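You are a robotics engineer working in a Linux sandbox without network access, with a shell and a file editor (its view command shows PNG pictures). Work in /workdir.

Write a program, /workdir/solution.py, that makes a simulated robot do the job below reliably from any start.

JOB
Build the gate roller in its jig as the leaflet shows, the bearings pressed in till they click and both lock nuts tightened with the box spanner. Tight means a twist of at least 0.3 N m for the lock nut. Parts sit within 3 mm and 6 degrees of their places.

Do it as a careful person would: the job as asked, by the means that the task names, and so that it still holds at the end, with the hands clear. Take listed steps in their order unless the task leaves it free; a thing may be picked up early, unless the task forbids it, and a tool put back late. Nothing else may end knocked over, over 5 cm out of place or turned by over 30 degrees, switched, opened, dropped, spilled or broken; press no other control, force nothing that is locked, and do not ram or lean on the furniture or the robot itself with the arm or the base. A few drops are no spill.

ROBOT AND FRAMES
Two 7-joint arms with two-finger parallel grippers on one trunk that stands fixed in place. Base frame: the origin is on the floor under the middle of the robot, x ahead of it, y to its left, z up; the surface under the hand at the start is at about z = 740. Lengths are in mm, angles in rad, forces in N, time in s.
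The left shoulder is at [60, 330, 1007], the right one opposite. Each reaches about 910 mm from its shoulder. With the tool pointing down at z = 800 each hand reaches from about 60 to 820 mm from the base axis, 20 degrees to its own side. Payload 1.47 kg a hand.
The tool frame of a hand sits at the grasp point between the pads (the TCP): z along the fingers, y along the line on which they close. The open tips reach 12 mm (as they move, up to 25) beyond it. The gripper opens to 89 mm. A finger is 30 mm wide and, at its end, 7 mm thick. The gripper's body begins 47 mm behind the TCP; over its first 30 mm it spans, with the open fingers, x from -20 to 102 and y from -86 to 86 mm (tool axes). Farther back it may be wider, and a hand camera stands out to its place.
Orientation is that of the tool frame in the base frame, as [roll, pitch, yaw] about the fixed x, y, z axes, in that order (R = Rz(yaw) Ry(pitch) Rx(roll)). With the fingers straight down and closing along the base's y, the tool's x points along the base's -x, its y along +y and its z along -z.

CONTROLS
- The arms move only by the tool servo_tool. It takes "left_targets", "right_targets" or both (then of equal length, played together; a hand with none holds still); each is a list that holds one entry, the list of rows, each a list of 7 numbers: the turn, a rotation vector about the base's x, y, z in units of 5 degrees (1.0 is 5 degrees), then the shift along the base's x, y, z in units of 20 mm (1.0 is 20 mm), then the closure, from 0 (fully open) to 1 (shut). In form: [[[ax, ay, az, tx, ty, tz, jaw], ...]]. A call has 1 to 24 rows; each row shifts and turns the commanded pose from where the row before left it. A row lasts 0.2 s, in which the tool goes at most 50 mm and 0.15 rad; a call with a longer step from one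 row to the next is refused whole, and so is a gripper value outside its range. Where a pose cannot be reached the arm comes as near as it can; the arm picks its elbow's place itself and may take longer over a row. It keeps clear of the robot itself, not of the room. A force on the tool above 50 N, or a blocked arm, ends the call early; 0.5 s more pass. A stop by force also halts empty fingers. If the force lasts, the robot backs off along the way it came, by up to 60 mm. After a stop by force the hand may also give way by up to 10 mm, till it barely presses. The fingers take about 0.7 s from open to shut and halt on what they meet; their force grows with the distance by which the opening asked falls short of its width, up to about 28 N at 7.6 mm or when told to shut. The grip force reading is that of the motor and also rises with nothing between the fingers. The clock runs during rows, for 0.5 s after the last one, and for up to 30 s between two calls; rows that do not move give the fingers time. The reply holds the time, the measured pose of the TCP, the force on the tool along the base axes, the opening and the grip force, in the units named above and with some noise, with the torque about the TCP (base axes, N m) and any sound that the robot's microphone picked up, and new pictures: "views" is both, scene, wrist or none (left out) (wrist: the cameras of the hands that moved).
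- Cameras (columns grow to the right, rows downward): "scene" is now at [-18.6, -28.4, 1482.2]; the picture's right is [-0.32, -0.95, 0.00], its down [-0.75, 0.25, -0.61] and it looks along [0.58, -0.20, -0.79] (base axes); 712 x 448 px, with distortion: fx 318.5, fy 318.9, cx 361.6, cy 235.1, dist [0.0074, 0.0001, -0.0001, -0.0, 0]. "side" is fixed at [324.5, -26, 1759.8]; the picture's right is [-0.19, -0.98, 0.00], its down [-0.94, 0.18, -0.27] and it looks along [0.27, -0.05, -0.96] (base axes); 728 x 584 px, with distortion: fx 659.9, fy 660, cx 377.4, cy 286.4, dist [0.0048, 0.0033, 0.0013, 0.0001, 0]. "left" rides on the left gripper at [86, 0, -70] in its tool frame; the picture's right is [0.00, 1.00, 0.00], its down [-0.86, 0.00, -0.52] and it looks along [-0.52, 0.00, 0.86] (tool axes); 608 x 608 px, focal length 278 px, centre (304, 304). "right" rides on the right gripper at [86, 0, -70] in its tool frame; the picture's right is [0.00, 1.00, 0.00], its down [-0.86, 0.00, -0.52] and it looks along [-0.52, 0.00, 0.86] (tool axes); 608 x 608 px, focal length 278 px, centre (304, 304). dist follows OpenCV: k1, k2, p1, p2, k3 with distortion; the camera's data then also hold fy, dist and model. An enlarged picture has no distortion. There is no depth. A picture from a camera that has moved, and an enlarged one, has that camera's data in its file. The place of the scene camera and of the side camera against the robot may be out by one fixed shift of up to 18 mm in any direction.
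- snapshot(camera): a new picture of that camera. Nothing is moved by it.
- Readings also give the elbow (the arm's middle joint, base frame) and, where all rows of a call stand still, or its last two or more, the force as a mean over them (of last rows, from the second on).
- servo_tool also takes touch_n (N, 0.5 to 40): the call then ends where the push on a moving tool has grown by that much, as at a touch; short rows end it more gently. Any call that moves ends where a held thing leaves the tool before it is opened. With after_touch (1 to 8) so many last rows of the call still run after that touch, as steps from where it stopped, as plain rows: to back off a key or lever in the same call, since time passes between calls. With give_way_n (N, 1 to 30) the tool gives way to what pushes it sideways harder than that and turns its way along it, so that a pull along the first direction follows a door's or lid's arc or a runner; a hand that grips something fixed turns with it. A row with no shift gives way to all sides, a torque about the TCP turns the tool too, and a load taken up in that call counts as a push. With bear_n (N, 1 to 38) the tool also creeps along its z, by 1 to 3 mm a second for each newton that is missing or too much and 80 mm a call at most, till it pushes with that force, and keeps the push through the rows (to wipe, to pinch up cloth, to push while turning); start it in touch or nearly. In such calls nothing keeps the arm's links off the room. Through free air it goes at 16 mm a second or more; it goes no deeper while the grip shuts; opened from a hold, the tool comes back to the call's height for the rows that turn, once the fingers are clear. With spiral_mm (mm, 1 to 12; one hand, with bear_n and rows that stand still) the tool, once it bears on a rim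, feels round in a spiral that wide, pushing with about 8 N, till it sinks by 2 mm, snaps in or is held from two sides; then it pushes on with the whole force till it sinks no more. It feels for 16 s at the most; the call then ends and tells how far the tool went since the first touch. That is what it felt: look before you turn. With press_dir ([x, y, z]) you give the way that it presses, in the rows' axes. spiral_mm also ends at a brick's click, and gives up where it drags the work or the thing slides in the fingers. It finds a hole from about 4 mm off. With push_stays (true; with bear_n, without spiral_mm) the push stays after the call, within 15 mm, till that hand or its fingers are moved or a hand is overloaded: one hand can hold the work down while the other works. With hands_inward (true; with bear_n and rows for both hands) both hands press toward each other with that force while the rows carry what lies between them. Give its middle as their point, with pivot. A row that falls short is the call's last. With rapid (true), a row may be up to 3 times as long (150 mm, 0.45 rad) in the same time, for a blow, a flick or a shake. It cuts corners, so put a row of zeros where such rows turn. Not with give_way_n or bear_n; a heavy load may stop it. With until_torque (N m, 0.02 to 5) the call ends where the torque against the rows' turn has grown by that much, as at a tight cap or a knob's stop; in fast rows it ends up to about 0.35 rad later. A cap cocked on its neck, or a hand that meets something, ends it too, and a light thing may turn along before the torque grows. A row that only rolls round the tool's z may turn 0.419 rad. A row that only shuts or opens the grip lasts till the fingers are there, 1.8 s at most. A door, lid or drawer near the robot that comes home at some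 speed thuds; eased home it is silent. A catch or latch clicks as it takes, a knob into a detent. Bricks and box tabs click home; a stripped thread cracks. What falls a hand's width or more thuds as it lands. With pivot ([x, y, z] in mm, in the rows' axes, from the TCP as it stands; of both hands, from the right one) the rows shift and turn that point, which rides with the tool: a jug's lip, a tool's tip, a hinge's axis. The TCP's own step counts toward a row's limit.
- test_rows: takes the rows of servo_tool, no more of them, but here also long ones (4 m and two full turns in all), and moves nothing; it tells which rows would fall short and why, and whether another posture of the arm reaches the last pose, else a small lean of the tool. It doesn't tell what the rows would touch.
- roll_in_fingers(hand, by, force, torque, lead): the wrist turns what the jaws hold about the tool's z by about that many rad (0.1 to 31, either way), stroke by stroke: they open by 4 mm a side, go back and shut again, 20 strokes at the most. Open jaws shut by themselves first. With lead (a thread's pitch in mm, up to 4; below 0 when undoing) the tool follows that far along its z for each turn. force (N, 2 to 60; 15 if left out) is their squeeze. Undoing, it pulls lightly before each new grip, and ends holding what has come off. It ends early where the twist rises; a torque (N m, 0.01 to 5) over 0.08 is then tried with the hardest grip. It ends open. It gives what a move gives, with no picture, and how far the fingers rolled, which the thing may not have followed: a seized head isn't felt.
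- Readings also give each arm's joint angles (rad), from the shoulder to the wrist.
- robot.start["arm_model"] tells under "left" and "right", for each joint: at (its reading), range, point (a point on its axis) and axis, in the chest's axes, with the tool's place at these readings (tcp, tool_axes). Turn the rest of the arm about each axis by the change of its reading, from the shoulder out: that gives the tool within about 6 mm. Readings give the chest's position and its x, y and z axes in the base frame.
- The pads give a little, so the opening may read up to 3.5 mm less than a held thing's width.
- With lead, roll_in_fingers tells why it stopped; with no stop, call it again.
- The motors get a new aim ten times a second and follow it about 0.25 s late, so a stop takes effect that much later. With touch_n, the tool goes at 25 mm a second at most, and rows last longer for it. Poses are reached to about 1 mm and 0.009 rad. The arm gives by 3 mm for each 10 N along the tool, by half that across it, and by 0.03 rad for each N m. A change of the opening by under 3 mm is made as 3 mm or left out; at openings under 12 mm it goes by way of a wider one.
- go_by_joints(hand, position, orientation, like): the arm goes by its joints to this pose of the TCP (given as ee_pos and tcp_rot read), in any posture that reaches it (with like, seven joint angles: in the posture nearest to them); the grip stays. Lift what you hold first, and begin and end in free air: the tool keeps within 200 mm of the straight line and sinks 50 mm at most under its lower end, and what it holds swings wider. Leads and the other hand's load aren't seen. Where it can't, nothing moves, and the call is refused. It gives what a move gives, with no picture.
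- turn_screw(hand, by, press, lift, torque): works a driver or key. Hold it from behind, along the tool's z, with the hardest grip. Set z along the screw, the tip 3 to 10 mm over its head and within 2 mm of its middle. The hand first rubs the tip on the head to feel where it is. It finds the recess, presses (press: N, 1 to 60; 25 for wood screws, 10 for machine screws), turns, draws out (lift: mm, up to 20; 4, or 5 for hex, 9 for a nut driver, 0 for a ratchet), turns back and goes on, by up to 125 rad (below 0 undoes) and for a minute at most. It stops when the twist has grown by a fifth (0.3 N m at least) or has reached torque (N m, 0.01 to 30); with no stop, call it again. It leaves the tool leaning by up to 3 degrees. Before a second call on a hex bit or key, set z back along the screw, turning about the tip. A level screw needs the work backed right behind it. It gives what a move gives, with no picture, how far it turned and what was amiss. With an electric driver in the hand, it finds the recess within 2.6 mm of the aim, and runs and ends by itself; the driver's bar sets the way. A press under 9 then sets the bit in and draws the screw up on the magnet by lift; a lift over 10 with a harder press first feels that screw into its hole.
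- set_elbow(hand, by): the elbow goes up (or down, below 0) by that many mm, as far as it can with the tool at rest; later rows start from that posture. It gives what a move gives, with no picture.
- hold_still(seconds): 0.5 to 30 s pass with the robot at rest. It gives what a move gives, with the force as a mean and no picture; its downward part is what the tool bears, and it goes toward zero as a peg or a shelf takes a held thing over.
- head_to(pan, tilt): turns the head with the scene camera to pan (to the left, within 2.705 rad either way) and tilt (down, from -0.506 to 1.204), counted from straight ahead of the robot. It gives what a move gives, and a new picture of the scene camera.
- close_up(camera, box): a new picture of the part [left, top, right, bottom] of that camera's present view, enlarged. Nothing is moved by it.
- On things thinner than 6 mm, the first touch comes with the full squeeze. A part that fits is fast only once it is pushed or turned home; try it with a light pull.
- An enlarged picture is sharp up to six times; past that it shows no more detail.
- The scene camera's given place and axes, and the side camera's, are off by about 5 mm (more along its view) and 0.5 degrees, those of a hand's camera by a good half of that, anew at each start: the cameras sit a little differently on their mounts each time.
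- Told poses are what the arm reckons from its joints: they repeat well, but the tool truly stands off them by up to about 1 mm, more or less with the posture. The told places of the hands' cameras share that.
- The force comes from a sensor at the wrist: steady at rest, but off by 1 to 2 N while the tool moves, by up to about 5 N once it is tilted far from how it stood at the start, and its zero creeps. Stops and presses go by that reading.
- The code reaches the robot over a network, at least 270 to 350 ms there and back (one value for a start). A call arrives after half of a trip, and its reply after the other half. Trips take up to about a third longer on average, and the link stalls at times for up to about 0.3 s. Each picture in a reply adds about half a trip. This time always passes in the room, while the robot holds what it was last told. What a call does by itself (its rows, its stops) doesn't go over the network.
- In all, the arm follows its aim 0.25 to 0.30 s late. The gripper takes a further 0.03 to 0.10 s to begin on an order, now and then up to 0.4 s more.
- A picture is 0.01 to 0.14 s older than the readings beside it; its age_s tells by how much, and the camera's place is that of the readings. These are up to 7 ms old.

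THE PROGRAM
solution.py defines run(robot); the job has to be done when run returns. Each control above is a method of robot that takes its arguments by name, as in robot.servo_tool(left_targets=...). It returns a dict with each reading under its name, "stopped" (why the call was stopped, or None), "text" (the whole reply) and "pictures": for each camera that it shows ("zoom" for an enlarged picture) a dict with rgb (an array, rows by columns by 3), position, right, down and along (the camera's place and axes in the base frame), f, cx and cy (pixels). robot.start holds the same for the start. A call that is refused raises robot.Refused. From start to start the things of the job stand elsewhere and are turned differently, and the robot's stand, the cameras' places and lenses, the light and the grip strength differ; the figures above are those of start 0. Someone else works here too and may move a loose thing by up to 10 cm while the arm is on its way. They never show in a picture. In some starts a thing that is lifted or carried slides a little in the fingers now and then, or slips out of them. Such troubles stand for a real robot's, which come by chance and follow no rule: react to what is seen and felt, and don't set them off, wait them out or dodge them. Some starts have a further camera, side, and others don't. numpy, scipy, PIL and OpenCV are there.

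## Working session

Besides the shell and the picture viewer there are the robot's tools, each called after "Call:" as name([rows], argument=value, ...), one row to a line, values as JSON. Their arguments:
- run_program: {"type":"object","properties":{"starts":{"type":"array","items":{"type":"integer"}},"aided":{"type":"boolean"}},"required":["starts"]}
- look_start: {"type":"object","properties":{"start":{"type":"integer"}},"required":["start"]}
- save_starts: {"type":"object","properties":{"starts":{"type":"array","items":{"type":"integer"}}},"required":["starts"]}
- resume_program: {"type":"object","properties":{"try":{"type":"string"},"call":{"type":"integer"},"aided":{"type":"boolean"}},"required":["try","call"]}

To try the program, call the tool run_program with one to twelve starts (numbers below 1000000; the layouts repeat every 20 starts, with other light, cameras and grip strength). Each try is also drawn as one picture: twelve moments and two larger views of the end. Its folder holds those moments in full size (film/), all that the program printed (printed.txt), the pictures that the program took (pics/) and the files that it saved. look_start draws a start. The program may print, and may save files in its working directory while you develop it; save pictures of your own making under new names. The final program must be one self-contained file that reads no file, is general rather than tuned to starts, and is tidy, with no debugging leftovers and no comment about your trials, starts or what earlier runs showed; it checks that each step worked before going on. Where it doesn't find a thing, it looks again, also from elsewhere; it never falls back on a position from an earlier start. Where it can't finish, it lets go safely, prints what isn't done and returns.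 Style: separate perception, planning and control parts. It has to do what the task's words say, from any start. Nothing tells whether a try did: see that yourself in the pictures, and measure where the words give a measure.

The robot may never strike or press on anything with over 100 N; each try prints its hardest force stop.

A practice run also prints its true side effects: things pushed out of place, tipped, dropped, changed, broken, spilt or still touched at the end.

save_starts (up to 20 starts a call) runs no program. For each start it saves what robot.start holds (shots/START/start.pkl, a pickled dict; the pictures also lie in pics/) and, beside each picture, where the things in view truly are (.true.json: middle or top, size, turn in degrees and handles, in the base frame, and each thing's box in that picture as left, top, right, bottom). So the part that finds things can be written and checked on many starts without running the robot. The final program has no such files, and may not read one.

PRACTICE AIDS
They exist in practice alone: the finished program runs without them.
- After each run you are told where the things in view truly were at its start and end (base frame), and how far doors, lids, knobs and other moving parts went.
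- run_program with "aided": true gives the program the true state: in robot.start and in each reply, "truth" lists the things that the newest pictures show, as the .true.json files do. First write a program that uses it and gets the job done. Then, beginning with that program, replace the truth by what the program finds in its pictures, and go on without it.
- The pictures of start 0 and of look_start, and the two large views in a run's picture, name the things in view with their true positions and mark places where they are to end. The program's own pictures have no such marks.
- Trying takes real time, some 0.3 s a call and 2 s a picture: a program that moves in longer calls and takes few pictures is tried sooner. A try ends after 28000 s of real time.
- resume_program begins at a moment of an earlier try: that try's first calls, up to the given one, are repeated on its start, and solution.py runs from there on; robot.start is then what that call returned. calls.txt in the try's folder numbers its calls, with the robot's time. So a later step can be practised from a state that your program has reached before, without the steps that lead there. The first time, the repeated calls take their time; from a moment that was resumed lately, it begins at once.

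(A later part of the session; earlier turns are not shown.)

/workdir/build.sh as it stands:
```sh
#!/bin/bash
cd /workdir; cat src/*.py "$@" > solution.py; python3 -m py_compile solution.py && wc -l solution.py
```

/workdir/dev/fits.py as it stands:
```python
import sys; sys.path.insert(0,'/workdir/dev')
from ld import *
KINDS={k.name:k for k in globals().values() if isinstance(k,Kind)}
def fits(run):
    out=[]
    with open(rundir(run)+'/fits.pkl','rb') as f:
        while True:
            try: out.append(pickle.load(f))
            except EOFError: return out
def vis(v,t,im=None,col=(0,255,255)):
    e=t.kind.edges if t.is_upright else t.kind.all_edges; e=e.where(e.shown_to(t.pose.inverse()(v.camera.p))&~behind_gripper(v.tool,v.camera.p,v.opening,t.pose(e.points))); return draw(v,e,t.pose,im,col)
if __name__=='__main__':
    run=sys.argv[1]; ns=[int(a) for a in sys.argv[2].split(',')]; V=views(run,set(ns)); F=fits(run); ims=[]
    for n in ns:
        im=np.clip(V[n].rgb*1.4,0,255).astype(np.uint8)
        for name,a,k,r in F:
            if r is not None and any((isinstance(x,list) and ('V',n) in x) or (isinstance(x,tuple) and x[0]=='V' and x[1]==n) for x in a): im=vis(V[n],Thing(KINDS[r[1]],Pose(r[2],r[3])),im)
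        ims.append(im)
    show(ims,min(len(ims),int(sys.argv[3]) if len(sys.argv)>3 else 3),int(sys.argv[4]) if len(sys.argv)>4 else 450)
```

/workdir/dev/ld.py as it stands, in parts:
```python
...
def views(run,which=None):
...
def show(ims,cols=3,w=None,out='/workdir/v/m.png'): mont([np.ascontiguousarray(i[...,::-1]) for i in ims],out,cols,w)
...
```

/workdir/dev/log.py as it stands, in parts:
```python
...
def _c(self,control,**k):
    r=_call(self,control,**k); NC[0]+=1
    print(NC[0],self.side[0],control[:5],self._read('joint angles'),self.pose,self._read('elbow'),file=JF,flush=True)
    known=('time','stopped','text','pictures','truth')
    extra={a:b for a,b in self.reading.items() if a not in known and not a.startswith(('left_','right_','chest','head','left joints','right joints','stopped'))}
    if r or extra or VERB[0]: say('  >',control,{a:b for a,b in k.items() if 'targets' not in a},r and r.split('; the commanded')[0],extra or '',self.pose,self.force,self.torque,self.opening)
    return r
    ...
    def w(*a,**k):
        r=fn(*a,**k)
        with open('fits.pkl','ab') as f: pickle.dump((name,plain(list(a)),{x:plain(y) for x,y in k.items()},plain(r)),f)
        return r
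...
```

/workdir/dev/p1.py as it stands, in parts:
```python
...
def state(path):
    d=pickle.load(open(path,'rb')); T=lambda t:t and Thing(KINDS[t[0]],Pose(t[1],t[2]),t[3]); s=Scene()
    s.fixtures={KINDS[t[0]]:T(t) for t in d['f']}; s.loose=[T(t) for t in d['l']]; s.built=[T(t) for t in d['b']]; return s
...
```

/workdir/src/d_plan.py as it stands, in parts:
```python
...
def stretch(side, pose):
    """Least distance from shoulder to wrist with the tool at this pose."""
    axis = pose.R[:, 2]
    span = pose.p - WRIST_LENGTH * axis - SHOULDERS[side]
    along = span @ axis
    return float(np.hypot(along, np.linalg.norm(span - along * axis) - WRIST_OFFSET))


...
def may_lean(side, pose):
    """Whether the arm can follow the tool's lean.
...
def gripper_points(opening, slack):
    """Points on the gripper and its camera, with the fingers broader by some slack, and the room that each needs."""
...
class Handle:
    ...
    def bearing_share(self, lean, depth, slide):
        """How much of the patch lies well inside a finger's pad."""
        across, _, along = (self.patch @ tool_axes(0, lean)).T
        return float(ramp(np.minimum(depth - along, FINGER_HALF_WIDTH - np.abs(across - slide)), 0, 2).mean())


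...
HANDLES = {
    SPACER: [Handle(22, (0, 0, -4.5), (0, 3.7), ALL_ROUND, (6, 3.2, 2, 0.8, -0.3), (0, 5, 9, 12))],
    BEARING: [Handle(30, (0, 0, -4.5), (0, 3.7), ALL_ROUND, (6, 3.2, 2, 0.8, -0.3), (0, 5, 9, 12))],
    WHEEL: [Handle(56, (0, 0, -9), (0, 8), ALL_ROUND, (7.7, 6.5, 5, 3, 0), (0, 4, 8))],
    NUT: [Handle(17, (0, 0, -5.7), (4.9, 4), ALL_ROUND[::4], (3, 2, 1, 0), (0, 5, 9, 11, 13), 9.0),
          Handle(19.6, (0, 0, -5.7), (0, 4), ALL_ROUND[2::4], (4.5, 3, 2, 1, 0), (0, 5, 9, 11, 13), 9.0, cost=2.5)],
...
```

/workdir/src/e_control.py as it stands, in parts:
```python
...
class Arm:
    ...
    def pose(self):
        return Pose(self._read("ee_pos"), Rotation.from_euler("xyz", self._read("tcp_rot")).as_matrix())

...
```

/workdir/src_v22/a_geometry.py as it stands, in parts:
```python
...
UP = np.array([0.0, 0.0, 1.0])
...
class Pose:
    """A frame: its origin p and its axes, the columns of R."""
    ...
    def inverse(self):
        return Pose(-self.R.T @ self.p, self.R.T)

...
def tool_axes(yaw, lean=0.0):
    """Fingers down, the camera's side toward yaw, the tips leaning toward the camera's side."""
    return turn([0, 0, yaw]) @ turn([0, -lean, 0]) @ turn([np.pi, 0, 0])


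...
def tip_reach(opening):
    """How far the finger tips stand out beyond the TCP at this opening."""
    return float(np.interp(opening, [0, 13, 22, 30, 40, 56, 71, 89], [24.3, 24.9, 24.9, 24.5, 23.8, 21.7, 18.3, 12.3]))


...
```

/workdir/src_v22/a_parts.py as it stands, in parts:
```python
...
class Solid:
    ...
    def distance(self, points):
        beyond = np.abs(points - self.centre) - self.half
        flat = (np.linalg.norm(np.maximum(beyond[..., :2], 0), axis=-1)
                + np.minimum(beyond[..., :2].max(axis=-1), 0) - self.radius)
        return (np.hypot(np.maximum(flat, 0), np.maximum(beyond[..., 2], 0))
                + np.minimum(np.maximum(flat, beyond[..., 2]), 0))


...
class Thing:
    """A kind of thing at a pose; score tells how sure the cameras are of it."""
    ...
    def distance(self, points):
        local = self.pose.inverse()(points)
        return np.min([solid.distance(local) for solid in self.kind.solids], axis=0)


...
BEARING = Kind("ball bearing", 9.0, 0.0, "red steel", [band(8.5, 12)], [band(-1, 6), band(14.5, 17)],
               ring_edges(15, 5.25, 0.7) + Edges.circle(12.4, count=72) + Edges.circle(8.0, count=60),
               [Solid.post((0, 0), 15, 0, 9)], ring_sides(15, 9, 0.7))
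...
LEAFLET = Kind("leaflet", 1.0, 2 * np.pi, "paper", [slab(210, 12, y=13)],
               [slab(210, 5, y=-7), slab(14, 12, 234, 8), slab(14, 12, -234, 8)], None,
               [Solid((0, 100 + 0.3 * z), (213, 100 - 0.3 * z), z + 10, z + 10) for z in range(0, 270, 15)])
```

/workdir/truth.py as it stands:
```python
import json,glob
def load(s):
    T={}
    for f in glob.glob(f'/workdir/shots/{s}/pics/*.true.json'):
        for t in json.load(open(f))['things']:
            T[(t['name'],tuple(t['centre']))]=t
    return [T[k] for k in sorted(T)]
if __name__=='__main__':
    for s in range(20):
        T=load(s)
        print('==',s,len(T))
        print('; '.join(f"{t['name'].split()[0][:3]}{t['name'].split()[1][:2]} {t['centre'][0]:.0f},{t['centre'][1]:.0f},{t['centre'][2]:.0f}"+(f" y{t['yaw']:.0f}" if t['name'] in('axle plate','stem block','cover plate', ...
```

```bash
cd /workdir && sed -i "s/known=('time',/known=('stops so far','time',/" dev/log.py; grep -B4 -A3 "passed its limit" runs/027_start214/log.txt | cut -c1-280; sed -n '/c289/,$p' runs/027_start214/log.txt | grep "height [-0-9]\|SETBACK\|pressed\|\] slide\|RESULT\|\] aim\|blocked" | cut -c1-110
```

```text
[c158 v-1] aside <[400.61  50.72 767.8 ] y48.2 t0.4> <ball bearing [-0.81 -0.   18.81] y30.4 t179.6 s1.00>
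[c160 v-1]   > servo_tool {'touch_n': 5} stopped in row 9 (right hand): the force on the tool passed its limit at 50 N (the readings are from after the stop) {'stops so far': '1, the hardest at 50 N'} <[400.3  52.7 773. ] y48.6 t0.6> [-0.3  0.2  0.6] [ 0.03  0.   -0.01] 0.0
[c160 v-1] set [-0.31  1.98  5.2 ]
[c161 v-1]   > servo_tool {} None {'stops so far': '1, the hardest at 50 N'} <[400.8  52.2 772.4] y48.6 t0.5> [-0.4 -0.4  0.2] [ 0.07 -0.05 -0.01] 42.0
[c162 v-1]   > servo_tool {} None {'stops so far': '1, the hardest at 50 N'} <[401.   52.1 773.7] y48.6 t0.5> [-0.1 -0.3  0.3] [ 0.05 -0.01  0.  ] 42.0
[c304 v13] slide [0.61 0.14 0.13] 0.0 [-0.9 -1.3  3.8]
[c309 v14] height 0.3
[c350 v31] aim 0.92 [-0.23  0.02  0.  ]
[c355 v32] slide [ 0.14 -0.26  0.29] 0.0 [-0.3  1.5  3.1]
[c359 v33] height 0.28
[c369 v36] aim 0.93 [-0.06 -0.23  0.  ]
[c373 v37] slide [-0.14  0.37  0.17] 18.0 [ 1.1  0.4 -2.9]
[c377 v38] height 0.42
[c425 v47] aim 0.91 [-0.31 -1.    0.  ]
[c431 v48] slide [ 0.14 -0.19  0.21] 44.0 [-0.2  0.7  0.5]
[c435 v49] height 0.4
[c456 v53] SETBACK the ball bearing is no longer where it was
[c477 v61] aim 0.95 [ 0.45  0.85 -0.  ]
[c485 v62] slide [ 0.02 -0.62 -1.29] 28.8 [-0.2  0.1  0.7]
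[c490 v63] height 1.57
[c499 v63] pressed True [-3.8  3.  20.9] [ -3.88   2.1  -18.  ] [-0.18 -0.07  0.28]
[c501 v63] RESULT <ball bearing [595.17  45.28 788.78] y0.0 t0.0 s1.00>
```

```bash
cd /workdir && ./build.sh dev/log.py && rm -rf src_v28 && cp -r src src_v28
```

```text
2244 solution.py
```

Call:
run_program(starts=[210,216,217,218,219,222,223,224,225,226,227,228])

```text
start 210: the program ran to its end; ended at 521 s after 225 calls; force stops 0; side effects: none; picture: runs/028_start210/film.png
truly, at the start (base frame, mm): axle plate middle [684.0, 212.0, 769.0], turned 107.0 degrees; stem block middle [477.0, 304.0, 754.0], turned -50.0 degrees; cover plate middle [703.0, 392.0, 766.0], turned -88.0 degrees; grooved wheel middle [444.0, 101.0, 749.0], turned -175.0 degrees; brass spacer middle [479.0, -138.0, 744.0], turned 60.0 degrees; brass spacer middle [568.0, -94.0, 744.0], turned -3.0 degrees; grooved wheel middle [743.0, -243.0, 749.0], turned -96.0 degrees; brass spacer middle [725.0, 168.0, 745.0], turned 96.0 degrees; brass spacer middle [778.0, -43.0, 744.0], turned -118.0 degrees; ball bearing middle [633.0, -68.0, 744.0], turned -104.0 degrees; lock nut middle [729.0, -66.0, 756.0], turned -92.0 degrees; ball bearing middle [874.0, -88.0, 744.0], turned 74.0 degrees; lock nut middle [720.0, -100.0, 764.0], turned -90.0 degrees; box spanner middle [550.0, 540.0, 808.0], turned 0.0 degrees
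truly, at the end (base frame, mm): axle plate middle [580.0, 150.0, 787.0], turned -90.0 degrees; stem block middle [477.0, 304.0, 754.0], turned -50.0 degrees; cover plate middle [703.0, 392.0, 766.0], turned -88.0 degrees; grooved wheel middle [595.0, 195.0, 780.0], turned -149.0 degrees; brass spacer middle [479.0, -138.0, 744.0], turned 60.0 degrees; brass spacer middle [594.0, 105.0, 775.0], turned 25.0 degrees; grooved wheel middle [594.0, 104.0, 780.0], turned -51.0 degrees; brass spacer middle [725.0, 168.0, 744.0], turned 96.0 degrees; brass spacer middle [594.0, 195.0, 775.0], turned -88.0 degrees; ball bearing middle [633.0, -68.0, 744.0], turned -104.0 degrees; lock nut middle [729.0, -66.0, 756.0], turned -92.0 degrees; ball bearing middle [874.0, -88.0, 744.0], turned 74.0 degrees; lock nut middle [720.0, -100.0, 764.0], turned -90.0 degrees; box spanner middle [550.0, 540.0, 808.0], turned 0.0 degrees
Setback: there is no way to take the ball bearing
Setback: there is no way to take the ball bearing
Setback: there is no way to take the ball bearing
Setback: there is no way to take the ball bearing
Setback: there is no way to take the ball bearing
Setback: there is no way to take the ball bearing
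Setback: there is no way to take the ball bearing
Setback: there is no way to take the ball bearing
Setback: there is no way to take the ball bearing
Setback: there is no way to take the ball bearing
Setback: there is no way to take the ball bearing
Setback: there is no way to take the ball bearing
Setback: there is no way to take the ball bearing
Setback: there is no way to take the ball bearing
Setback: there is no way to take the ball bearing
Setback: there is no way to take the ball bearing
Stopped: several attempts did not help.
Not done: build in the ball bearing, build in the ball bearing, build in the brass spacer, build in the brass spacer, build in the stem block, build in the cover plate, build in the lock nut, build in the lock nut, tighten the first lock nut, tighten the second lock nut, put the spanner back, check the work.

start 216: the program ran to its end; ended at 1614 s after 652 calls; force stops 0; side effects: none; picture: runs/028_start216/film.png
truly, at the start (base frame, mm): axle plate middle [460.0, 51.0, 770.0], turned 170.0 degrees; stem block middle [456.0, 325.0, 754.0], turned 26.0 degrees; cover plate middle [711.0, 290.0, 766.0], turned -90.0 degrees; grooved wheel middle [484.0, -102.0, 749.0], turned 57.0 degrees; brass spacer middle [741.0, -22.0, 744.0], turned -40.0 degrees; brass spacer middle [592.0, -154.0, 744.0], turned 109.0 degrees; grooved wheel middle [709.0, 109.0, 749.0], turned 164.0 degrees; brass spacer middle [698.0, -76.0, 744.0], turned 128.0 degrees; brass spacer middle [797.0, -323.0, 744.0], turned 156.0 degrees; ball bearing middle [512.0, -216.0, 744.0], turned 2.0 degrees; lock nut middle [720.0, -150.0, 764.0], turned -90.0 degrees; ball bearing middle [680.0, -401.0, 744.0], turned 43.0 degrees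; lock nut middle [721.0, -185.0, 760.0], turned -97.0 degrees; box spanner middle [550.0, 440.0, 808.0], turned 0.0 degrees
truly, at the end (base frame, mm): axle plate middle [580.0, 50.0, 787.0], turned -91.0 degrees; stem block middle [562.0, 50.0, 785.0], turned -90.0 degrees; cover plate middle [580.0, 50.0, 801.0], turned -90.0 degrees; grooved wheel middle [594.0, 5.0, 780.0], turned 71.0 degrees; brass spacer middle [593.0, 5.0, 793.0], turned -38.0 degrees; brass spacer middle [594.0, 5.0, 775.0], turned 124.0 degrees; grooved wheel middle [594.0, 95.0, 780.0], turned 89.0 degrees; brass spacer middle [594.0, 95.0, 793.0], turned 157.0 degrees; brass spacer middle [594.0, 95.0, 775.0], turned -159.0 degrees; ball bearing middle [594.0, 95.0, 784.0], turned 31.0 degrees; lock nut middle [594.0, 95.0, 808.0], turned -48.0 degrees; ball bearing middle [594.0, 5.0, 784.0], turned 75.0 degrees; lock nut middle [594.0, 5.0, 807.0], turned -111.0 degrees; box spanner middle [549.0, 440.0, 808.0], turned 0.0 degrees
Setback: the lock nut is no longer where it was
The gate roller is built and both lock nuts are tight.

start 217: the program ran to its end; ended at 1496 s after 596 calls; force stops 0; side effects: none; picture: runs/028_start217/film.png
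truly, at the start (base frame, mm): axle plate middle [727.0, 153.0, 766.0], turned -107.0 degrees; stem block middle [833.0, 259.0, 754.0], turned -3.0 degrees; cover plate middle [687.0, 339.0, 766.0], turned -86.0 degrees; grooved wheel middle [592.0, -58.0, 749.0], turned -86.0 degrees; brass spacer middle [411.0, 115.0, 744.0], turned -180.0 degrees; brass spacer middle [678.0, 19.0, 744.0], turned -175.0 degrees; grooved wheel middle [747.0, 38.0, 749.0], turned -161.0 degrees; brass spacer middle [661.0, 164.0, 744.0], turned 167.0 degrees; brass spacer middle [453.0, -24.0, 744.0], turned -135.0 degrees; ball bearing middle [452.0, -126.0, 744.0], turned 74.0 degrees; lock nut middle [720.0, -100.0, 764.0], turned -90.0 degrees; ball bearing middle [456.0, -188.0, 744.0], turned -79.0 degrees; lock nut middle [720.0, -150.0, 764.0], turned -90.0 degrees; box spanner middle [550.0, 490.0, 808.0], turned 0.0 degrees
truly, at the end (base frame, mm): axle plate middle [580.0, 100.0, 787.0], turned -91.0 degrees; stem block middle [562.0, 101.0, 785.0], turned -90.0 degrees; cover plate middle [580.0, 100.0, 801.0], turned -90.0 degrees; grooved wheel middle [593.0, 55.0, 780.0], turned -89.0 degrees; brass spacer middle [595.0, 145.0, 775.0], turned -166.0 degrees; brass spacer middle [593.0, 55.0, 793.0], turned -176.0 degrees; grooved wheel middle [595.0, 145.0, 780.0], turned -147.0 degrees; brass spacer middle [594.0, 145.0, 793.0], turned 168.0 degrees; brass spacer middle [593.0, 55.0, 775.0], turned -151.0 degrees; ball bearing middle [593.0, 55.0, 784.0], turned 74.0 degrees; lock nut middle [594.0, 55.0, 807.0], turned -109.0 degrees; ball bearing middle [595.0, 145.0, 784.0], turned -56.0 degrees; lock nut middle [594.0, 145.0, 808.0], turned -81.0 degrees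; box spanner middle [549.0, 491.0, 808.0], turned 0.0 degrees
The gate roller is built and both lock nuts are tight.

start 218: the program ran to its end; ended at 1640 s after 649 calls; force stops 0; side effects: none; picture: runs/028_start218/film.png
truly, at the start (base frame, mm): axle plate middle [494.0, 295.0, 766.0], turned -12.0 degrees; stem block middle [720.0, 44.0, 754.0], turned -120.0 degrees; cover plate middle [712.0, 337.0, 766.0], turned -90.0 degrees; grooved wheel middle [533.0, -345.0, 749.0], turned -51.0 degrees; brass spacer middle [506.0, -44.0, 744.0], turned -67.0 degrees; brass spacer middle [664.0, -230.0, 744.0], turned 62.0 degrees; grooved wheel middle [400.0, -92.0, 749.0], turned -136.0 degrees; brass spacer middle [668.0, -184.0, 744.0], turned -18.0 degrees; brass spacer middle [782.0, -229.0, 744.0], turned 55.0 degrees; ball bearing middle [496.0, -168.0, 744.0], turned 50.0 degrees; lock nut middle [720.0, -100.0, 764.0], turned -90.0 degrees; ball bearing middle [634.0, -75.0, 744.0], turned 161.0 degrees; lock nut middle [722.0, -135.0, 760.0], turned -92.0 degrees; box spanner middle [550.0, 490.0, 808.0], turned 0.0 degrees
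truly, at the end (base frame, mm): axle plate middle [580.0, 100.0, 787.0], turned -91.0 degrees; stem block middle [562.0, 100.0, 785.0], turned -90.0 degrees; cover plate middle [580.0, 100.0, 801.0], turned -90.0 degrees; grooved wheel middle [594.0, 54.0, 780.0], turned -6.0 degrees; brass spacer middle [595.0, 144.0, 793.0], turned -52.0 degrees; brass spacer middle [594.0, 54.0, 793.0], turned 77.0 degrees; grooved wheel middle [595.0, 144.0, 780.0], turned -121.0 degrees; brass spacer middle [594.0, 55.0, 775.0], turned -2.0 degrees; brass spacer middle [595.0, 144.0, 775.0], turned 84.0 degrees; ball bearing middle [595.0, 144.0, 784.0], turned 81.0 degrees; lock nut middle [594.0, 145.0, 808.0], turned -120.0 degrees; ball bearing middle [594.0, 54.0, 784.0], turned 161.0 degrees; lock nut middle [594.0, 55.0, 807.0], turned -112.0 degrees; box spanner middle [549.0, 490.0, 808.0], turned 0.0 degrees
The gate roller is built and both lock nuts are tight.

start 219: the program ran to its end; ended at 1502 s after 593 calls; force stops 0; side effects: none; picture: runs/028_start219/film.png
truly, at the start (base frame, mm): axle plate middle [653.0, 57.0, 770.0], turned -90.0 degrees; stem block middle [387.0, 11.0, 754.0], turned -128.0 degrees; cover plate middle [711.0, 340.0, 766.0], turned -90.0 degrees; grooved wheel middle [660.0, -59.0, 749.0], turned 61.0 degrees; brass spacer middle [493.0, 7.0, 744.0], turned -38.0 degrees; brass spacer middle [450.0, 133.0, 744.0], turned -65.0 degrees; grooved wheel middle [629.0, -224.0, 749.0], turned 12.0 degrees; brass spacer middle [726.0, -287.0, 744.0], turned 11.0 degrees; brass spacer middle [492.0, -267.0, 744.0], turned -16.0 degrees; ball bearing middle [457.0, -88.0, 744.0], turned 150.0 degrees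; lock nut middle [720.0, -100.0, 764.0], turned -90.0 degrees; ball bearing middle [797.0, -223.0, 744.0], turned -167.0 degrees; lock nut middle [719.0, -151.0, 764.0], turned -95.0 degrees; box spanner middle [550.0, 490.0, 808.0], turned 0.0 degrees
truly, at the end (base frame, mm): axle plate middle [580.0, 100.0, 787.0], turned -91.0 degrees; stem block middle [562.0, 101.0, 785.0], turned -91.0 degrees; cover plate middle [580.0, 100.0, 801.0], turned -90.0 degrees; grooved wheel middle [594.0, 55.0, 780.0], turned 90.0 degrees; brass spacer middle [594.0, 55.0, 775.0], turned -39.0 degrees; brass spacer middle [595.0, 145.0, 775.0], turned -51.0 degrees; grooved wheel middle [594.0, 145.0, 780.0], turned 57.0 degrees; brass spacer middle [594.0, 55.0, 793.0], turned 44.0 degrees; brass spacer middle [594.0, 145.0, 793.0], turned 22.0 degrees; ball bearing middle [594.0, 55.0, 784.0], turned 148.0 degrees; lock nut middle [594.0, 55.0, 807.0], turned -109.0 degrees; ball bearing middle [594.0, 145.0, 784.0], turned -150.0 degrees; lock nut middle [594.0, 145.0, 808.0], turned -62.0 degrees; box spanner middle [550.0, 490.0, 808.0], turned 0.0 degrees
Setback: the brass spacer is no longer where it was
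The gate roller is built and both lock nuts are tight.

start 222: the program ran to its end; ended at 1578 s after 627 calls; force stops 0; side effects: none; picture: runs/028_start222/film.png
truly, at the start (base frame, mm): axle plate middle [618.0, 390.0, 785.0], turned -90.0 degrees; stem block middle [444.0, 347.0, 754.0], turned -44.0 degrees; cover plate middle [709.0, 388.0, 766.0], turned -90.0 degrees; grooved wheel middle [458.0, 254.0, 749.0], turned 114.0 degrees; brass spacer middle [582.0, -44.0, 744.0], turned 44.0 degrees; brass spacer middle [614.0, -100.0, 744.0], turned 128.0 degrees; grooved wheel middle [499.0, -230.0, 749.0], turned 155.0 degrees; brass spacer middle [478.0, 46.0, 744.0], turned -62.0 degrees; brass spacer middle [651.0, -30.0, 744.0], turned -116.0 degrees; ball bearing middle [365.0, 142.0, 744.0], turned 137.0 degrees; lock nut middle [720.0, -50.0, 764.0], turned -90.0 degrees; ball bearing middle [632.0, -194.0, 744.0], turned 147.0 degrees; lock nut middle [728.0, -84.0, 756.0], turned -87.0 degrees; box spanner middle [550.0, 540.0, 808.0], turned 0.0 degrees
truly, at the end (base frame, mm): axle plate middle [580.0, 149.0, 787.0], turned -91.0 degrees; stem block middle [562.0, 150.0, 785.0], turned -90.0 degrees; cover plate middle [580.0, 149.0, 801.0], turned -90.0 degrees; grooved wheel middle [593.0, 104.0, 780.0], turned 113.0 degrees; brass spacer middle [594.0, 194.0, 793.0], turned 53.0 degrees; brass spacer middle [594.0, 195.0, 775.0], turned 156.0 degrees; grooved wheel middle [594.0, 195.0, 780.0], turned 154.0 degrees; brass spacer middle [593.0, 105.0, 775.0], turned -62.0 degrees; brass spacer middle [593.0, 104.0, 793.0], turned -103.0 degrees; ball bearing middle [593.0, 104.0, 784.0], turned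 134.0 degrees; lock nut middle [593.0, 104.0, 807.0], turned -55.0 degrees; ball bearing middle [594.0, 195.0, 784.0], turned 180.0 degrees; lock nut middle [594.0, 194.0, 808.0], turned -120.0 degrees; box spanner middle [549.0, 541.0, 808.0], turned 0.0 degrees
The gate roller is built and both lock nuts are tight.

start 223: the program ran to its end; ended at 2046 s after 836 calls; force stops 0; side effects: none; picture: runs/028_start223/film.png
truly, at the start (base frame, mm): axle plate middle [545.0, -21.0, 766.0], turned 89.0 degrees; stem block middle [557.0, 193.0, 754.0], turned -164.0 degrees; cover plate middle [743.0, 242.0, 766.0], turned -92.0 degrees; grooved wheel middle [790.0, 1.0, 749.0], turned -65.0 degrees; brass spacer middle [633.0, -317.0, 744.0], turned -155.0 degrees; brass spacer middle [456.0, -58.0, 744.0], turned -86.0 degrees; grooved wheel middle [875.0, -276.0, 749.0], turned -173.0 degrees; brass spacer middle [489.0, -87.0, 744.0], turned -145.0 degrees; brass spacer middle [704.0, -250.0, 744.0], turned -10.0 degrees; ball bearing middle [582.0, -485.0, 744.0], turned 50.0 degrees; lock nut middle [770.0, -200.0, 764.0], turned -92.0 degrees; ball bearing middle [458.0, -333.0, 744.0], turned -104.0 degrees; lock nut middle [774.0, -234.0, 760.0], turned -88.0 degrees; box spanner middle [600.0, 390.0, 808.0], turned 0.0 degrees
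truly, at the end (base frame, mm): axle plate middle [630.0, 0.0, 787.0], turned -91.0 degrees; stem block middle [612.0, 0.0, 785.0], turned -90.0 degrees; cover plate middle [630.0, 0.0, 801.0], turned -90.0 degrees; grooved wheel middle [645.0, 45.0, 780.0], turned -70.0 degrees; brass spacer middle [644.0, -46.0, 775.0], turned -109.0 degrees; brass spacer middle [645.0, 45.0, 793.0], turned -83.0 degrees; grooved wheel middle [644.0, -45.0, 780.0], turned -144.0 degrees; brass spacer middle [644.0, -46.0, 793.0], turned -146.0 degrees; brass spacer middle [644.0, 44.0, 775.0], turned 18.0 degrees; ball bearing middle [645.0, 45.0, 784.0], turned 95.0 degrees; lock nut middle [644.0, 45.0, 808.0], turned -138.0 degrees; ball bearing middle [644.0, -45.0, 784.0], turned -78.0 degrees; lock nut middle [644.0, -45.0, 807.0], turned -113.0 degrees; box spanner middle [600.0, 390.0, 808.0], turned 0.0 degrees
Setback: the right arm was stopped: stopped in row 9 (right hand): the held thing left the tool; the commanded pose is now the measured one
Setback: the brass spacer is no longer where it was
Setback: the left arm was stopped: stopped in row 7 (left hand): the held thing left the tool; the commanded pose is now the measured one
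The gate roller is built and both lock nuts are tight.

start 224: the program ran to its end; ended at 1622 s after 632 calls; force stops 0; side effects: none; picture: runs/028_start224/film.png
truly, at the start (base frame, mm): axle plate middle [746.0, -23.0, 771.0], turned 58.0 degrees; stem block middle [445.0, 73.0, 754.0], turned -49.0 degrees; cover plate middle [711.0, 240.0, 766.0], turned -90.0 degrees; grooved wheel middle [703.0, 8.0, 749.0], turned 16.0 degrees; brass spacer middle [665.0, -151.0, 744.0], turned 36.0 degrees; brass spacer middle [422.0, -139.0, 744.0], turned -2.0 degrees; grooved wheel middle [441.0, -55.0, 749.0], turned -90.0 degrees; brass spacer middle [733.0, -333.0, 744.0], turned 171.0 degrees; brass spacer middle [525.0, -274.0, 744.0], turned 72.0 degrees; ball bearing middle [619.0, -301.0, 744.0], turned -15.0 degrees; lock nut middle [718.0, -217.0, 756.0], turned -87.0 degrees; ball bearing middle [763.0, -133.0, 744.0], turned -135.0 degrees; lock nut middle [720.0, -250.0, 764.0], turned -90.0 degrees; box spanner middle [550.0, 390.0, 808.0], turned 0.0 degrees
truly, at the end (base frame, mm): axle plate middle [580.0, 0.0, 787.0], turned -91.0 degrees; stem block middle [562.0, 0.0, 785.0], turned -90.0 degrees; cover plate middle [580.0, 0.0, 801.0], turned -90.0 degrees; grooved wheel middle [593.0, -45.0, 780.0], turned 15.0 degrees; brass spacer middle [594.0, 45.0, 793.0], turned 66.0 degrees; brass spacer middle [593.0, -44.0, 793.0], turned 8.0 degrees; grooved wheel middle [595.0, 45.0, 780.0], turned -135.0 degrees; brass spacer middle [595.0, 46.0, 775.0], turned -159.0 degrees; brass spacer middle [593.0, -45.0, 775.0], turned 98.0 degrees; ball bearing middle [593.0, -45.0, 784.0], turned 14.0 degrees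; lock nut middle [594.0, 45.0, 808.0], turned -123.0 degrees; ball bearing middle [595.0, 45.0, 784.0], turned -165.0 degrees; lock nut middle [594.0, -45.0, 807.0], turned -132.0 degrees; box spanner middle [549.0, 390.0, 808.0], turned 0.0 degrees
Setback: the axle plate has slipped
The gate roller is built and both lock nuts are tight.

start 225: the program ran to its end; ended at 2042 s after 864 calls; force stops 0; side effects: none; picture: runs/028_start225/film.png
truly, at the start (base frame, mm): axle plate middle [697.0, 104.0, 775.0], turned 27.0 degrees; stem block middle [474.0, 272.0, 754.0], turned -59.0 degrees; cover plate middle [710.0, 338.0, 766.0], turned -90.0 degrees; grooved wheel middle [414.0, 52.0, 749.0], turned 142.0 degrees; brass spacer middle [491.0, -276.0, 744.0], turned 40.0 degrees; brass spacer middle [685.0, -5.0, 744.0], turned -105.0 degrees; grooved wheel middle [595.0, -235.0, 749.0], turned -50.0 degrees; brass spacer middle [636.0, -313.0, 744.0], turned 173.0 degrees; brass spacer middle [760.0, -24.0, 744.0], turned -135.0 degrees; ball bearing middle [839.0, -224.0, 744.0], turned 39.0 degrees; lock nut middle [720.0, -100.0, 764.0], turned -90.0 degrees; ball bearing middle [586.0, -68.0, 744.0], turned -120.0 degrees; lock nut middle [707.0, -134.0, 756.0], turned -88.0 degrees; box spanner middle [550.0, 490.0, 808.0], turned 0.0 degrees
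truly, at the end (base frame, mm): axle plate middle [580.0, 100.0, 787.0], turned -91.0 degrees; stem block middle [562.0, 100.0, 785.0], turned -91.0 degrees; cover plate middle [580.0, 100.0, 801.0], turned -90.0 degrees; grooved wheel middle [594.0, 55.0, 780.0], turned 157.0 degrees; brass spacer middle [594.0, 145.0, 793.0], turned 82.0 degrees; brass spacer middle [594.0, 55.0, 793.0], turned -106.0 degrees; grooved wheel middle [595.0, 145.0, 780.0], turned -5.0 degrees; brass spacer middle [594.0, 55.0, 775.0], turned -158.0 degrees; brass spacer middle [595.0, 145.0, 775.0], turned -114.0 degrees; ball bearing middle [595.0, 145.0, 784.0], turned 68.0 degrees; lock nut middle [594.0, 55.0, 807.0], turned -113.0 degrees; ball bearing middle [594.0, 55.0, 784.0], turned -120.0 degrees; lock nut middle [594.0, 145.0, 808.0], turned -59.0 degrees; box spanner middle [549.0, 490.0, 808.0], turned 0.0 degrees
The gate roller is built and both lock nuts are tight.

start 226: the program ran to its end; ended at 1525 s after 625 calls; force stops 0; side effects: none; picture: runs/028_start226/film.png
truly, at the start (base frame, mm): axle plate middle [476.0, 119.0, 768.0], turned -115.0 degrees; stem block middle [384.0, 286.0, 754.0], turned 140.0 degrees; cover plate middle [677.0, 341.0, 766.0], turned -85.0 degrees; grooved wheel middle [438.0, -36.0, 749.0], turned -33.0 degrees; brass spacer middle [600.0, -198.0, 744.0], turned -11.0 degrees; brass spacer middle [792.0, 115.0, 744.0], turned -106.0 degrees; grooved wheel middle [709.0, 100.0, 749.0], turned -14.0 degrees; brass spacer middle [610.0, -256.0, 744.0], turned -32.0 degrees; brass spacer middle [693.0, -278.0, 744.0], turned 15.0 degrees; ball bearing middle [797.0, 38.0, 744.0], turned 152.0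 degrees; lock nut middle [720.0, -100.0, 764.0], turned -90.0 degrees; ball bearing middle [650.0, -54.0, 744.0], turned 120.0 degrees; lock nut middle [720.0, -150.0, 764.0], turned -90.0 degrees; box spanner middle [550.0, 490.0, 808.0], turned 0.0 degrees
truly, at the end (base frame, mm): axle plate middle [580.0, 101.0, 787.0], turned -90.0 degrees; stem block middle [561.0, 100.0, 785.0], turned -90.0 degrees; cover plate middle [580.0, 100.0, 801.0], turned -90.0 degrees; grooved wheel middle [594.0, 55.0, 780.0], turned -33.0 degrees; brass spacer middle [594.0, 146.0, 793.0], turned 22.0 degrees; brass spacer middle [594.0, 145.0, 775.0], turned -106.0 degrees; grooved wheel middle [594.0, 145.0, 780.0], turned -44.0 degrees; brass spacer middle [593.0, 56.0, 775.0], turned -17.0 degrees; brass spacer middle [593.0, 55.0, 793.0], turned 54.0 degrees; ball bearing middle [594.0, 145.0, 784.0], turned 132.0 degrees; lock nut middle [593.0, 56.0, 807.0], turned -121.0 degrees; ball bearing middle [594.0, 55.0, 784.0], turned 121.0 degrees; lock nut middle [594.0, 146.0, 808.0], turned -60.0 degrees; box spanner middle [550.0, 490.0, 808.0], turned 0.0 degrees
The gate roller is built and both lock nuts are tight.

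start 227: the program ran to its end; ended at 1476 s after 603 calls; force stops 0; side effects: none; picture: runs/028_start227/film.png
truly, at the start (base frame, mm): axle plate middle [545.0, 248.0, 776.0], turned -19.0 degrees; stem block middle [466.0, 56.0, 754.0], turned 91.0 degrees; cover plate middle [700.0, 188.0, 766.0], turned -93.0 degrees; grooved wheel middle [397.0, -32.0, 749.0], turned -107.0 degrees; brass spacer middle [537.0, -206.0, 744.0], turned -156.0 degrees; brass spacer middle [741.0, -120.0, 744.0], turned 158.0 degrees; grooved wheel middle [686.0, -50.0, 749.0], turned -106.0 degrees; brass spacer middle [419.0, -352.0, 744.0], turned -103.0 degrees; brass spacer middle [471.0, -328.0, 744.0], turned -140.0 degrees; ball bearing middle [563.0, -479.0, 744.0], turned 88.0 degrees; lock nut middle [720.0, -250.0, 764.0], turned -90.0 degrees; ball bearing middle [775.0, -425.0, 744.0], turned -133.0 degrees; lock nut middle [720.0, -300.0, 764.0], turned -90.0 degrees; box spanner middle [550.0, 340.0, 808.0], turned 0.0 degrees
truly, at the end (base frame, mm): axle plate middle [580.0, -50.0, 787.0], turned -91.0 degrees; stem block middle [562.0, -50.0, 785.0], turned -90.0 degrees; cover plate middle [580.0, -51.0, 801.0], turned -90.0 degrees; grooved wheel middle [595.0, -6.0, 780.0], turned -123.0 degrees; brass spacer middle [594.0, -96.0, 775.0], turned -141.0 degrees; brass spacer middle [595.0, -6.0, 775.0], turned 172.0 degrees; grooved wheel middle [594.0, -96.0, 780.0], turned -92.0 degrees; brass spacer middle [595.0, -6.0, 793.0], turned -76.0 degrees; brass spacer middle [594.0, -95.0, 793.0], turned -110.0 degrees; ball bearing middle [595.0, -6.0, 784.0], turned 134.0 degrees; lock nut middle [594.0, -6.0, 808.0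], turned -63.0 degrees; ball bearing middle [594.0, -96.0, 784.0], turned -93.0 degrees; lock nut middle [594.0, -96.0, 807.0], turned -116.0 degrees; box spanner middle [549.0, 340.0, 808.0], turned 0.0 degrees
The gate roller is built and both lock nuts are tight.

start 228: the program ran to its end; ended at 1697 s after 671 calls; force stops 0; side effects: none; picture: runs/028_start228/film.png
truly, at the start (base frame, mm): axle plate middle [500.0, 243.0, 766.0], turned -2.0 degrees; stem block middle [522.0, 73.0, 754.0], turned 20.0 degrees; cover plate middle [761.0, 240.0, 766.0], turned -90.0 degrees; grooved wheel middle [779.0, 97.0, 749.0], turned -67.0 degrees; brass spacer middle [532.0, -199.0, 744.0], turned 129.0 degrees; brass spacer middle [660.0, -271.0, 744.0], turned 28.0 degrees; grooved wheel middle [691.0, -179.0, 749.0], turned 13.0 degrees; brass spacer middle [430.0, -233.0, 744.0], turned 74.0 degrees; brass spacer middle [738.0, -340.0, 744.0], turned 24.0 degrees; ball bearing middle [450.0, -81.0, 744.0], turned 74.0 degrees; lock nut middle [770.0, -200.0, 764.0], turned -90.0 degrees; ball bearing middle [773.0, -86.0, 744.0], turned 61.0 degrees; lock nut middle [770.0, -250.0, 764.0], turned -90.0 degrees; box spanner middle [600.0, 390.0, 808.0], turned 0.0 degrees
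truly, at the end (base frame, mm): axle plate middle [630.0, 0.0, 787.0], turned -91.0 degrees; stem block middle [612.0, 0.0, 785.0], turned -90.0 degrees; cover plate middle [630.0, 0.0, 801.0], turned -90.0 degrees; grooved wheel middle [645.0, 45.0, 780.0], turned -82.0 degrees; brass spacer middle [645.0, 45.0, 775.0], turned 143.0 degrees; brass spacer middle [644.0, -45.0, 793.0], turned 53.0 degrees; grooved wheel middle [643.0, -44.0, 780.0], turned 42.0 degrees; brass spacer middle [644.0, -45.0, 775.0], turned 90.0 degrees; brass spacer middle [644.0, 45.0, 793.0], turned 52.0 degrees; ball bearing middle [643.0, -44.0, 784.0], turned 73.0 degrees; lock nut middle [644.0, 45.0, 808.0], turned -70.0 degrees; ball bearing middle [645.0, 45.0, 784.0], turned 70.0 degrees; lock nut middle [644.0, -45.0, 807.0], turned -132.0 degrees; box spanner middle [599.0, 391.0, 808.0], turned 0.0 degrees
The gate roller is built and both lock nuts are tight.
```

```bash
cd /workdir; grep "leaflet\|nut stand" runs/028_start210/log.txt runs/022_start210/log.txt | cut -c1-150; grep "inspect" runs/028_start210/log.txt | tail -1 | cut -c1-200; grep -A3 "inspect <ball" runs/022_start210/log.txt | head -8 | cut -c1-200; python3 - <<'E'
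from truth import load
print([t for t in load(10) if 'leaf' in t['name']])
import sys; sys.path.insert(0,'dev')
from fits import *
V=views('runs/028_start210',{8,9})
import cv2
im=cv2.imread(glob.glob('shots/10/pics/*scene.png')[0])[...,::-1]
show([V[9].rgb,cv2.resize(im[40:330,130:420],(608,608),interpolation=cv2.INTER_CUBIC)],2,600)
E
```

```text
runs/028_start210/log.txt:[c31 v13] <leaflet [829. 156. 741.] y-85.0 t0.0 s0.72>
runs/028_start210/log.txt:[c31 v13] <nut stand [720.42 -75.15 751.06] y-90.0 t0.0 s0.57>
runs/022_start210/log.txt:[c31 v13] <leaflet [829. 156. 741.] y-85.0 t0.0 s0.73>
runs/022_start210/log.txt:[c31 v13] <nut stand [720.45 -75.04 751.05] y-89.9 t0.0 s0.61>
[c223 v60] inspect <ball bearing [875.17 -88.12 749.17] y0.0 t0.0 s0.89> <ball bearing [874.84 -88.24 749.13] y-0.0 t0.0 s0.89>
[c191 v52] inspect <ball bearing [874.4 -88.  749. ] y0.0 t0.0 s0.99> None
[c199 v56] new [<box spanner [ 980.92 -247.79  856.  ] y93.4 t0.0 s0.84>, <box spanner [ 975.77 -120.64  856.  ] y80.0 t0.0 s0.72>, <ball bearing [ 915.2 -130.4  749. ] y0.0 t0.0 s0.99>]
[c201 v57] inspect <ball bearing [ 915.2 -130.4  749. ] y0.0 t0.0 s0.99> <ball bearing [ 915.19 -130.47  748.87] y-0.0 t0.0 s0.91>
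[c201 v57] height None
[c201 v57] None
[c201 v57] handy None
--
[c204 v58] inspect <ball bearing [ 915.19 -130.47  748.87] y-0.0 t0.0 s0.91> <ball bearing [ 915.38 -130.34  748.99] y-0.0 t0.0 s0.91>
[]
```

View /workdir/v/m.png

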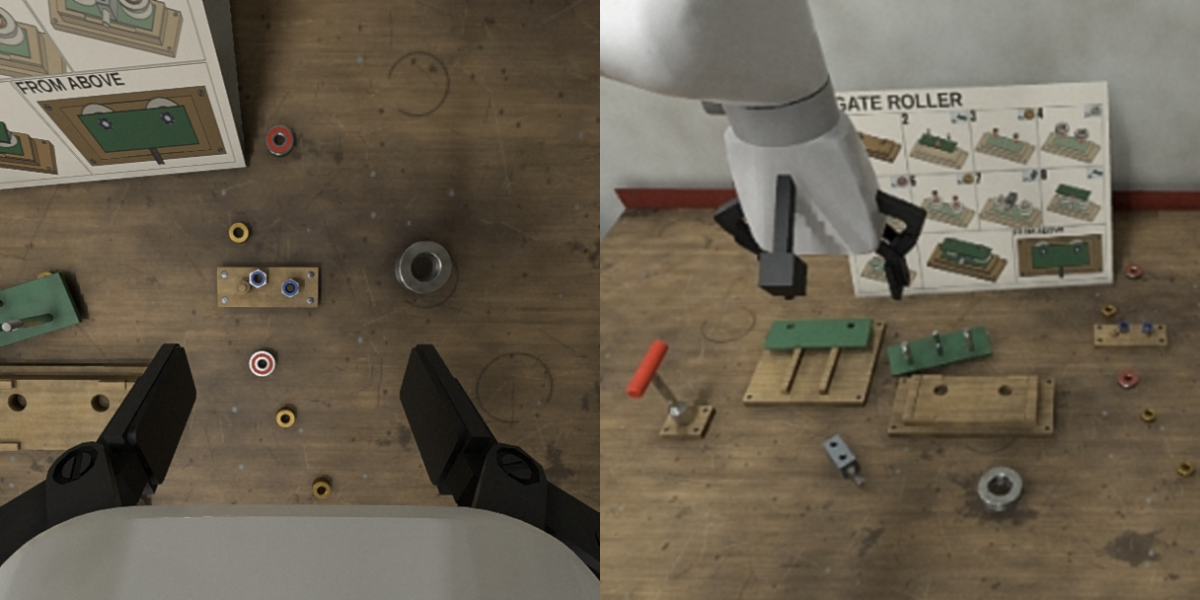

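```bash
cd /workdir/dev && python3 - <<'E'
from p1 import *
s=state('/workdir/runs/028_start210/state_12.pkl')
s.loose=[t for t in s.loose if t.kind is not BEARING]; t=Thing(BEARING,Pose([874.8,-88.2,749.1])); s.loose.append(t)
print(s.fixtures[LEAFLET].pose.inverse()(t.pose.p))
h=HANDLES[BEARING][0]
for yaw in (-30,-15,0,15):
  for lean in (.6,.7,.8,.9,1.0,1.1):
    best=None
    for depth in h.depths:
      for slide in h.slides:
        if h.bearing_share(lean,depth,slide)<=.25: continue
        P=t.pose*Pose(h.middle,tool_axes(np.radians(yaw),lean))*Pose(-UP*tip_reach(30))*Pose((slide,0,depth))
        pts,m=gripper_points(42,0.5); w=P(pts)
        if (w[:,2]-740-m).min()<0: continue
        d=s.fixtures[LEAFLET].distance(w)-m
        r=(d.min().round(1),pts[d.argmin()].round(),depth,slide,round(stretch('right',P)),may_lean('right',P))
        if best is None or r[0]>best[0]: best=r
    print(yaw,lean,best)
E
```

```text
[247.27  24.26   8.1 ]
-30 0.6 (np.float64(-14.2), array([ 15., -53., -23.]), 2, 12, 690, np.True_)
-30 0.7 (np.float64(-11.2), array([ 15., -53., -23.]), -0.3, 9, 677, np.True_)
-30 0.8 (np.float64(-9.6), array([  5., -39., -13.]), -0.3, 12, 670, np.True_)
-30 0.9 (np.float64(-10.1), array([ -5., -39., -13.]), -0.3, 12, 663, np.True_)
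-30 1.0 (np.float64(-9.1), array([ -5., -39., -13.]), 0.8, 12, 659, np.True_)
-30 1.1 (np.float64(-10.2), array([-15., -39., -13.]), 0.8, 12, 656, np.True_)
-15 0.6 (np.float64(-6.0), array([ -5., -39., -13.]), 0.8, 9, 665, np.True_)
-15 0.7 (np.float64(-6.2), array([ 15., -39., -13.]), 2, 12, 655, np.True_)
-15 0.8 (np.float64(-5.4), array([-10., -36.,   0.]), -0.3, 9, 641, np.True_)
-15 0.9 (np.float64(-4.9), array([-10., -36.,   0.]), -0.3, 12, 634, np.True_)
-15 1.0 (np.float64(-6.0), array([-10., -36.,  -3.]), 2, 12, 629, np.True_)
-15 1.1 (np.float64(-6.5), array([-10., -36.,   0.]), 0.8, 12, 624, np.True_)
0 0.6 (np.float64(-2.8), array([-10., -36.,   4.]), -0.3, 9, 651, np.True_)
0 0.7 (np.float64(-2.7), array([-10., -36.,   4.]), 0.8, 12, 639, np.True_)
0 0.8 (np.float64(-3.0), array([-10., -36.,   0.]), 2, 12, 629, np.True_)
0 0.9 (np.float64(-3.0), array([-10., -36.,   4.]), 0.8, 12, 619, np.True_)
0 1.0 (np.float64(-3.1), array([ -6., -36.,   0.]), 2, 12, 615, np.True_)
0 1.1 (np.float64(-3.1), array([-10., -36.,   4.]), 2, 12, 612, np.False_)
15 0.6 (np.float64(-3.1), array([ 10., -36.,  16.]), -0.3, 9, 646, np.True_)
15 0.7 (np.float64(-2.8), array([ 10., -36.,  16.]), -0.3, 9, 631, np.True_)
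15 0.8 (np.float64(-2.5), array([ 10., -36.,  16.]), -0.3, 9, 620, np.True_)
15 0.9 (np.float64(-2.5), array([ 10., -36.,  16.]), -0.3, 12, 614, np.False_)
15 1.0 (np.float64(-2.2), array([ 10., -36.,  16.]), 0.8, 12, 612, np.False_)
15 1.1 (np.float64(-1.8), array([ 10., -36.,  16.]), 0.8, 12, 612, np.False_)
```

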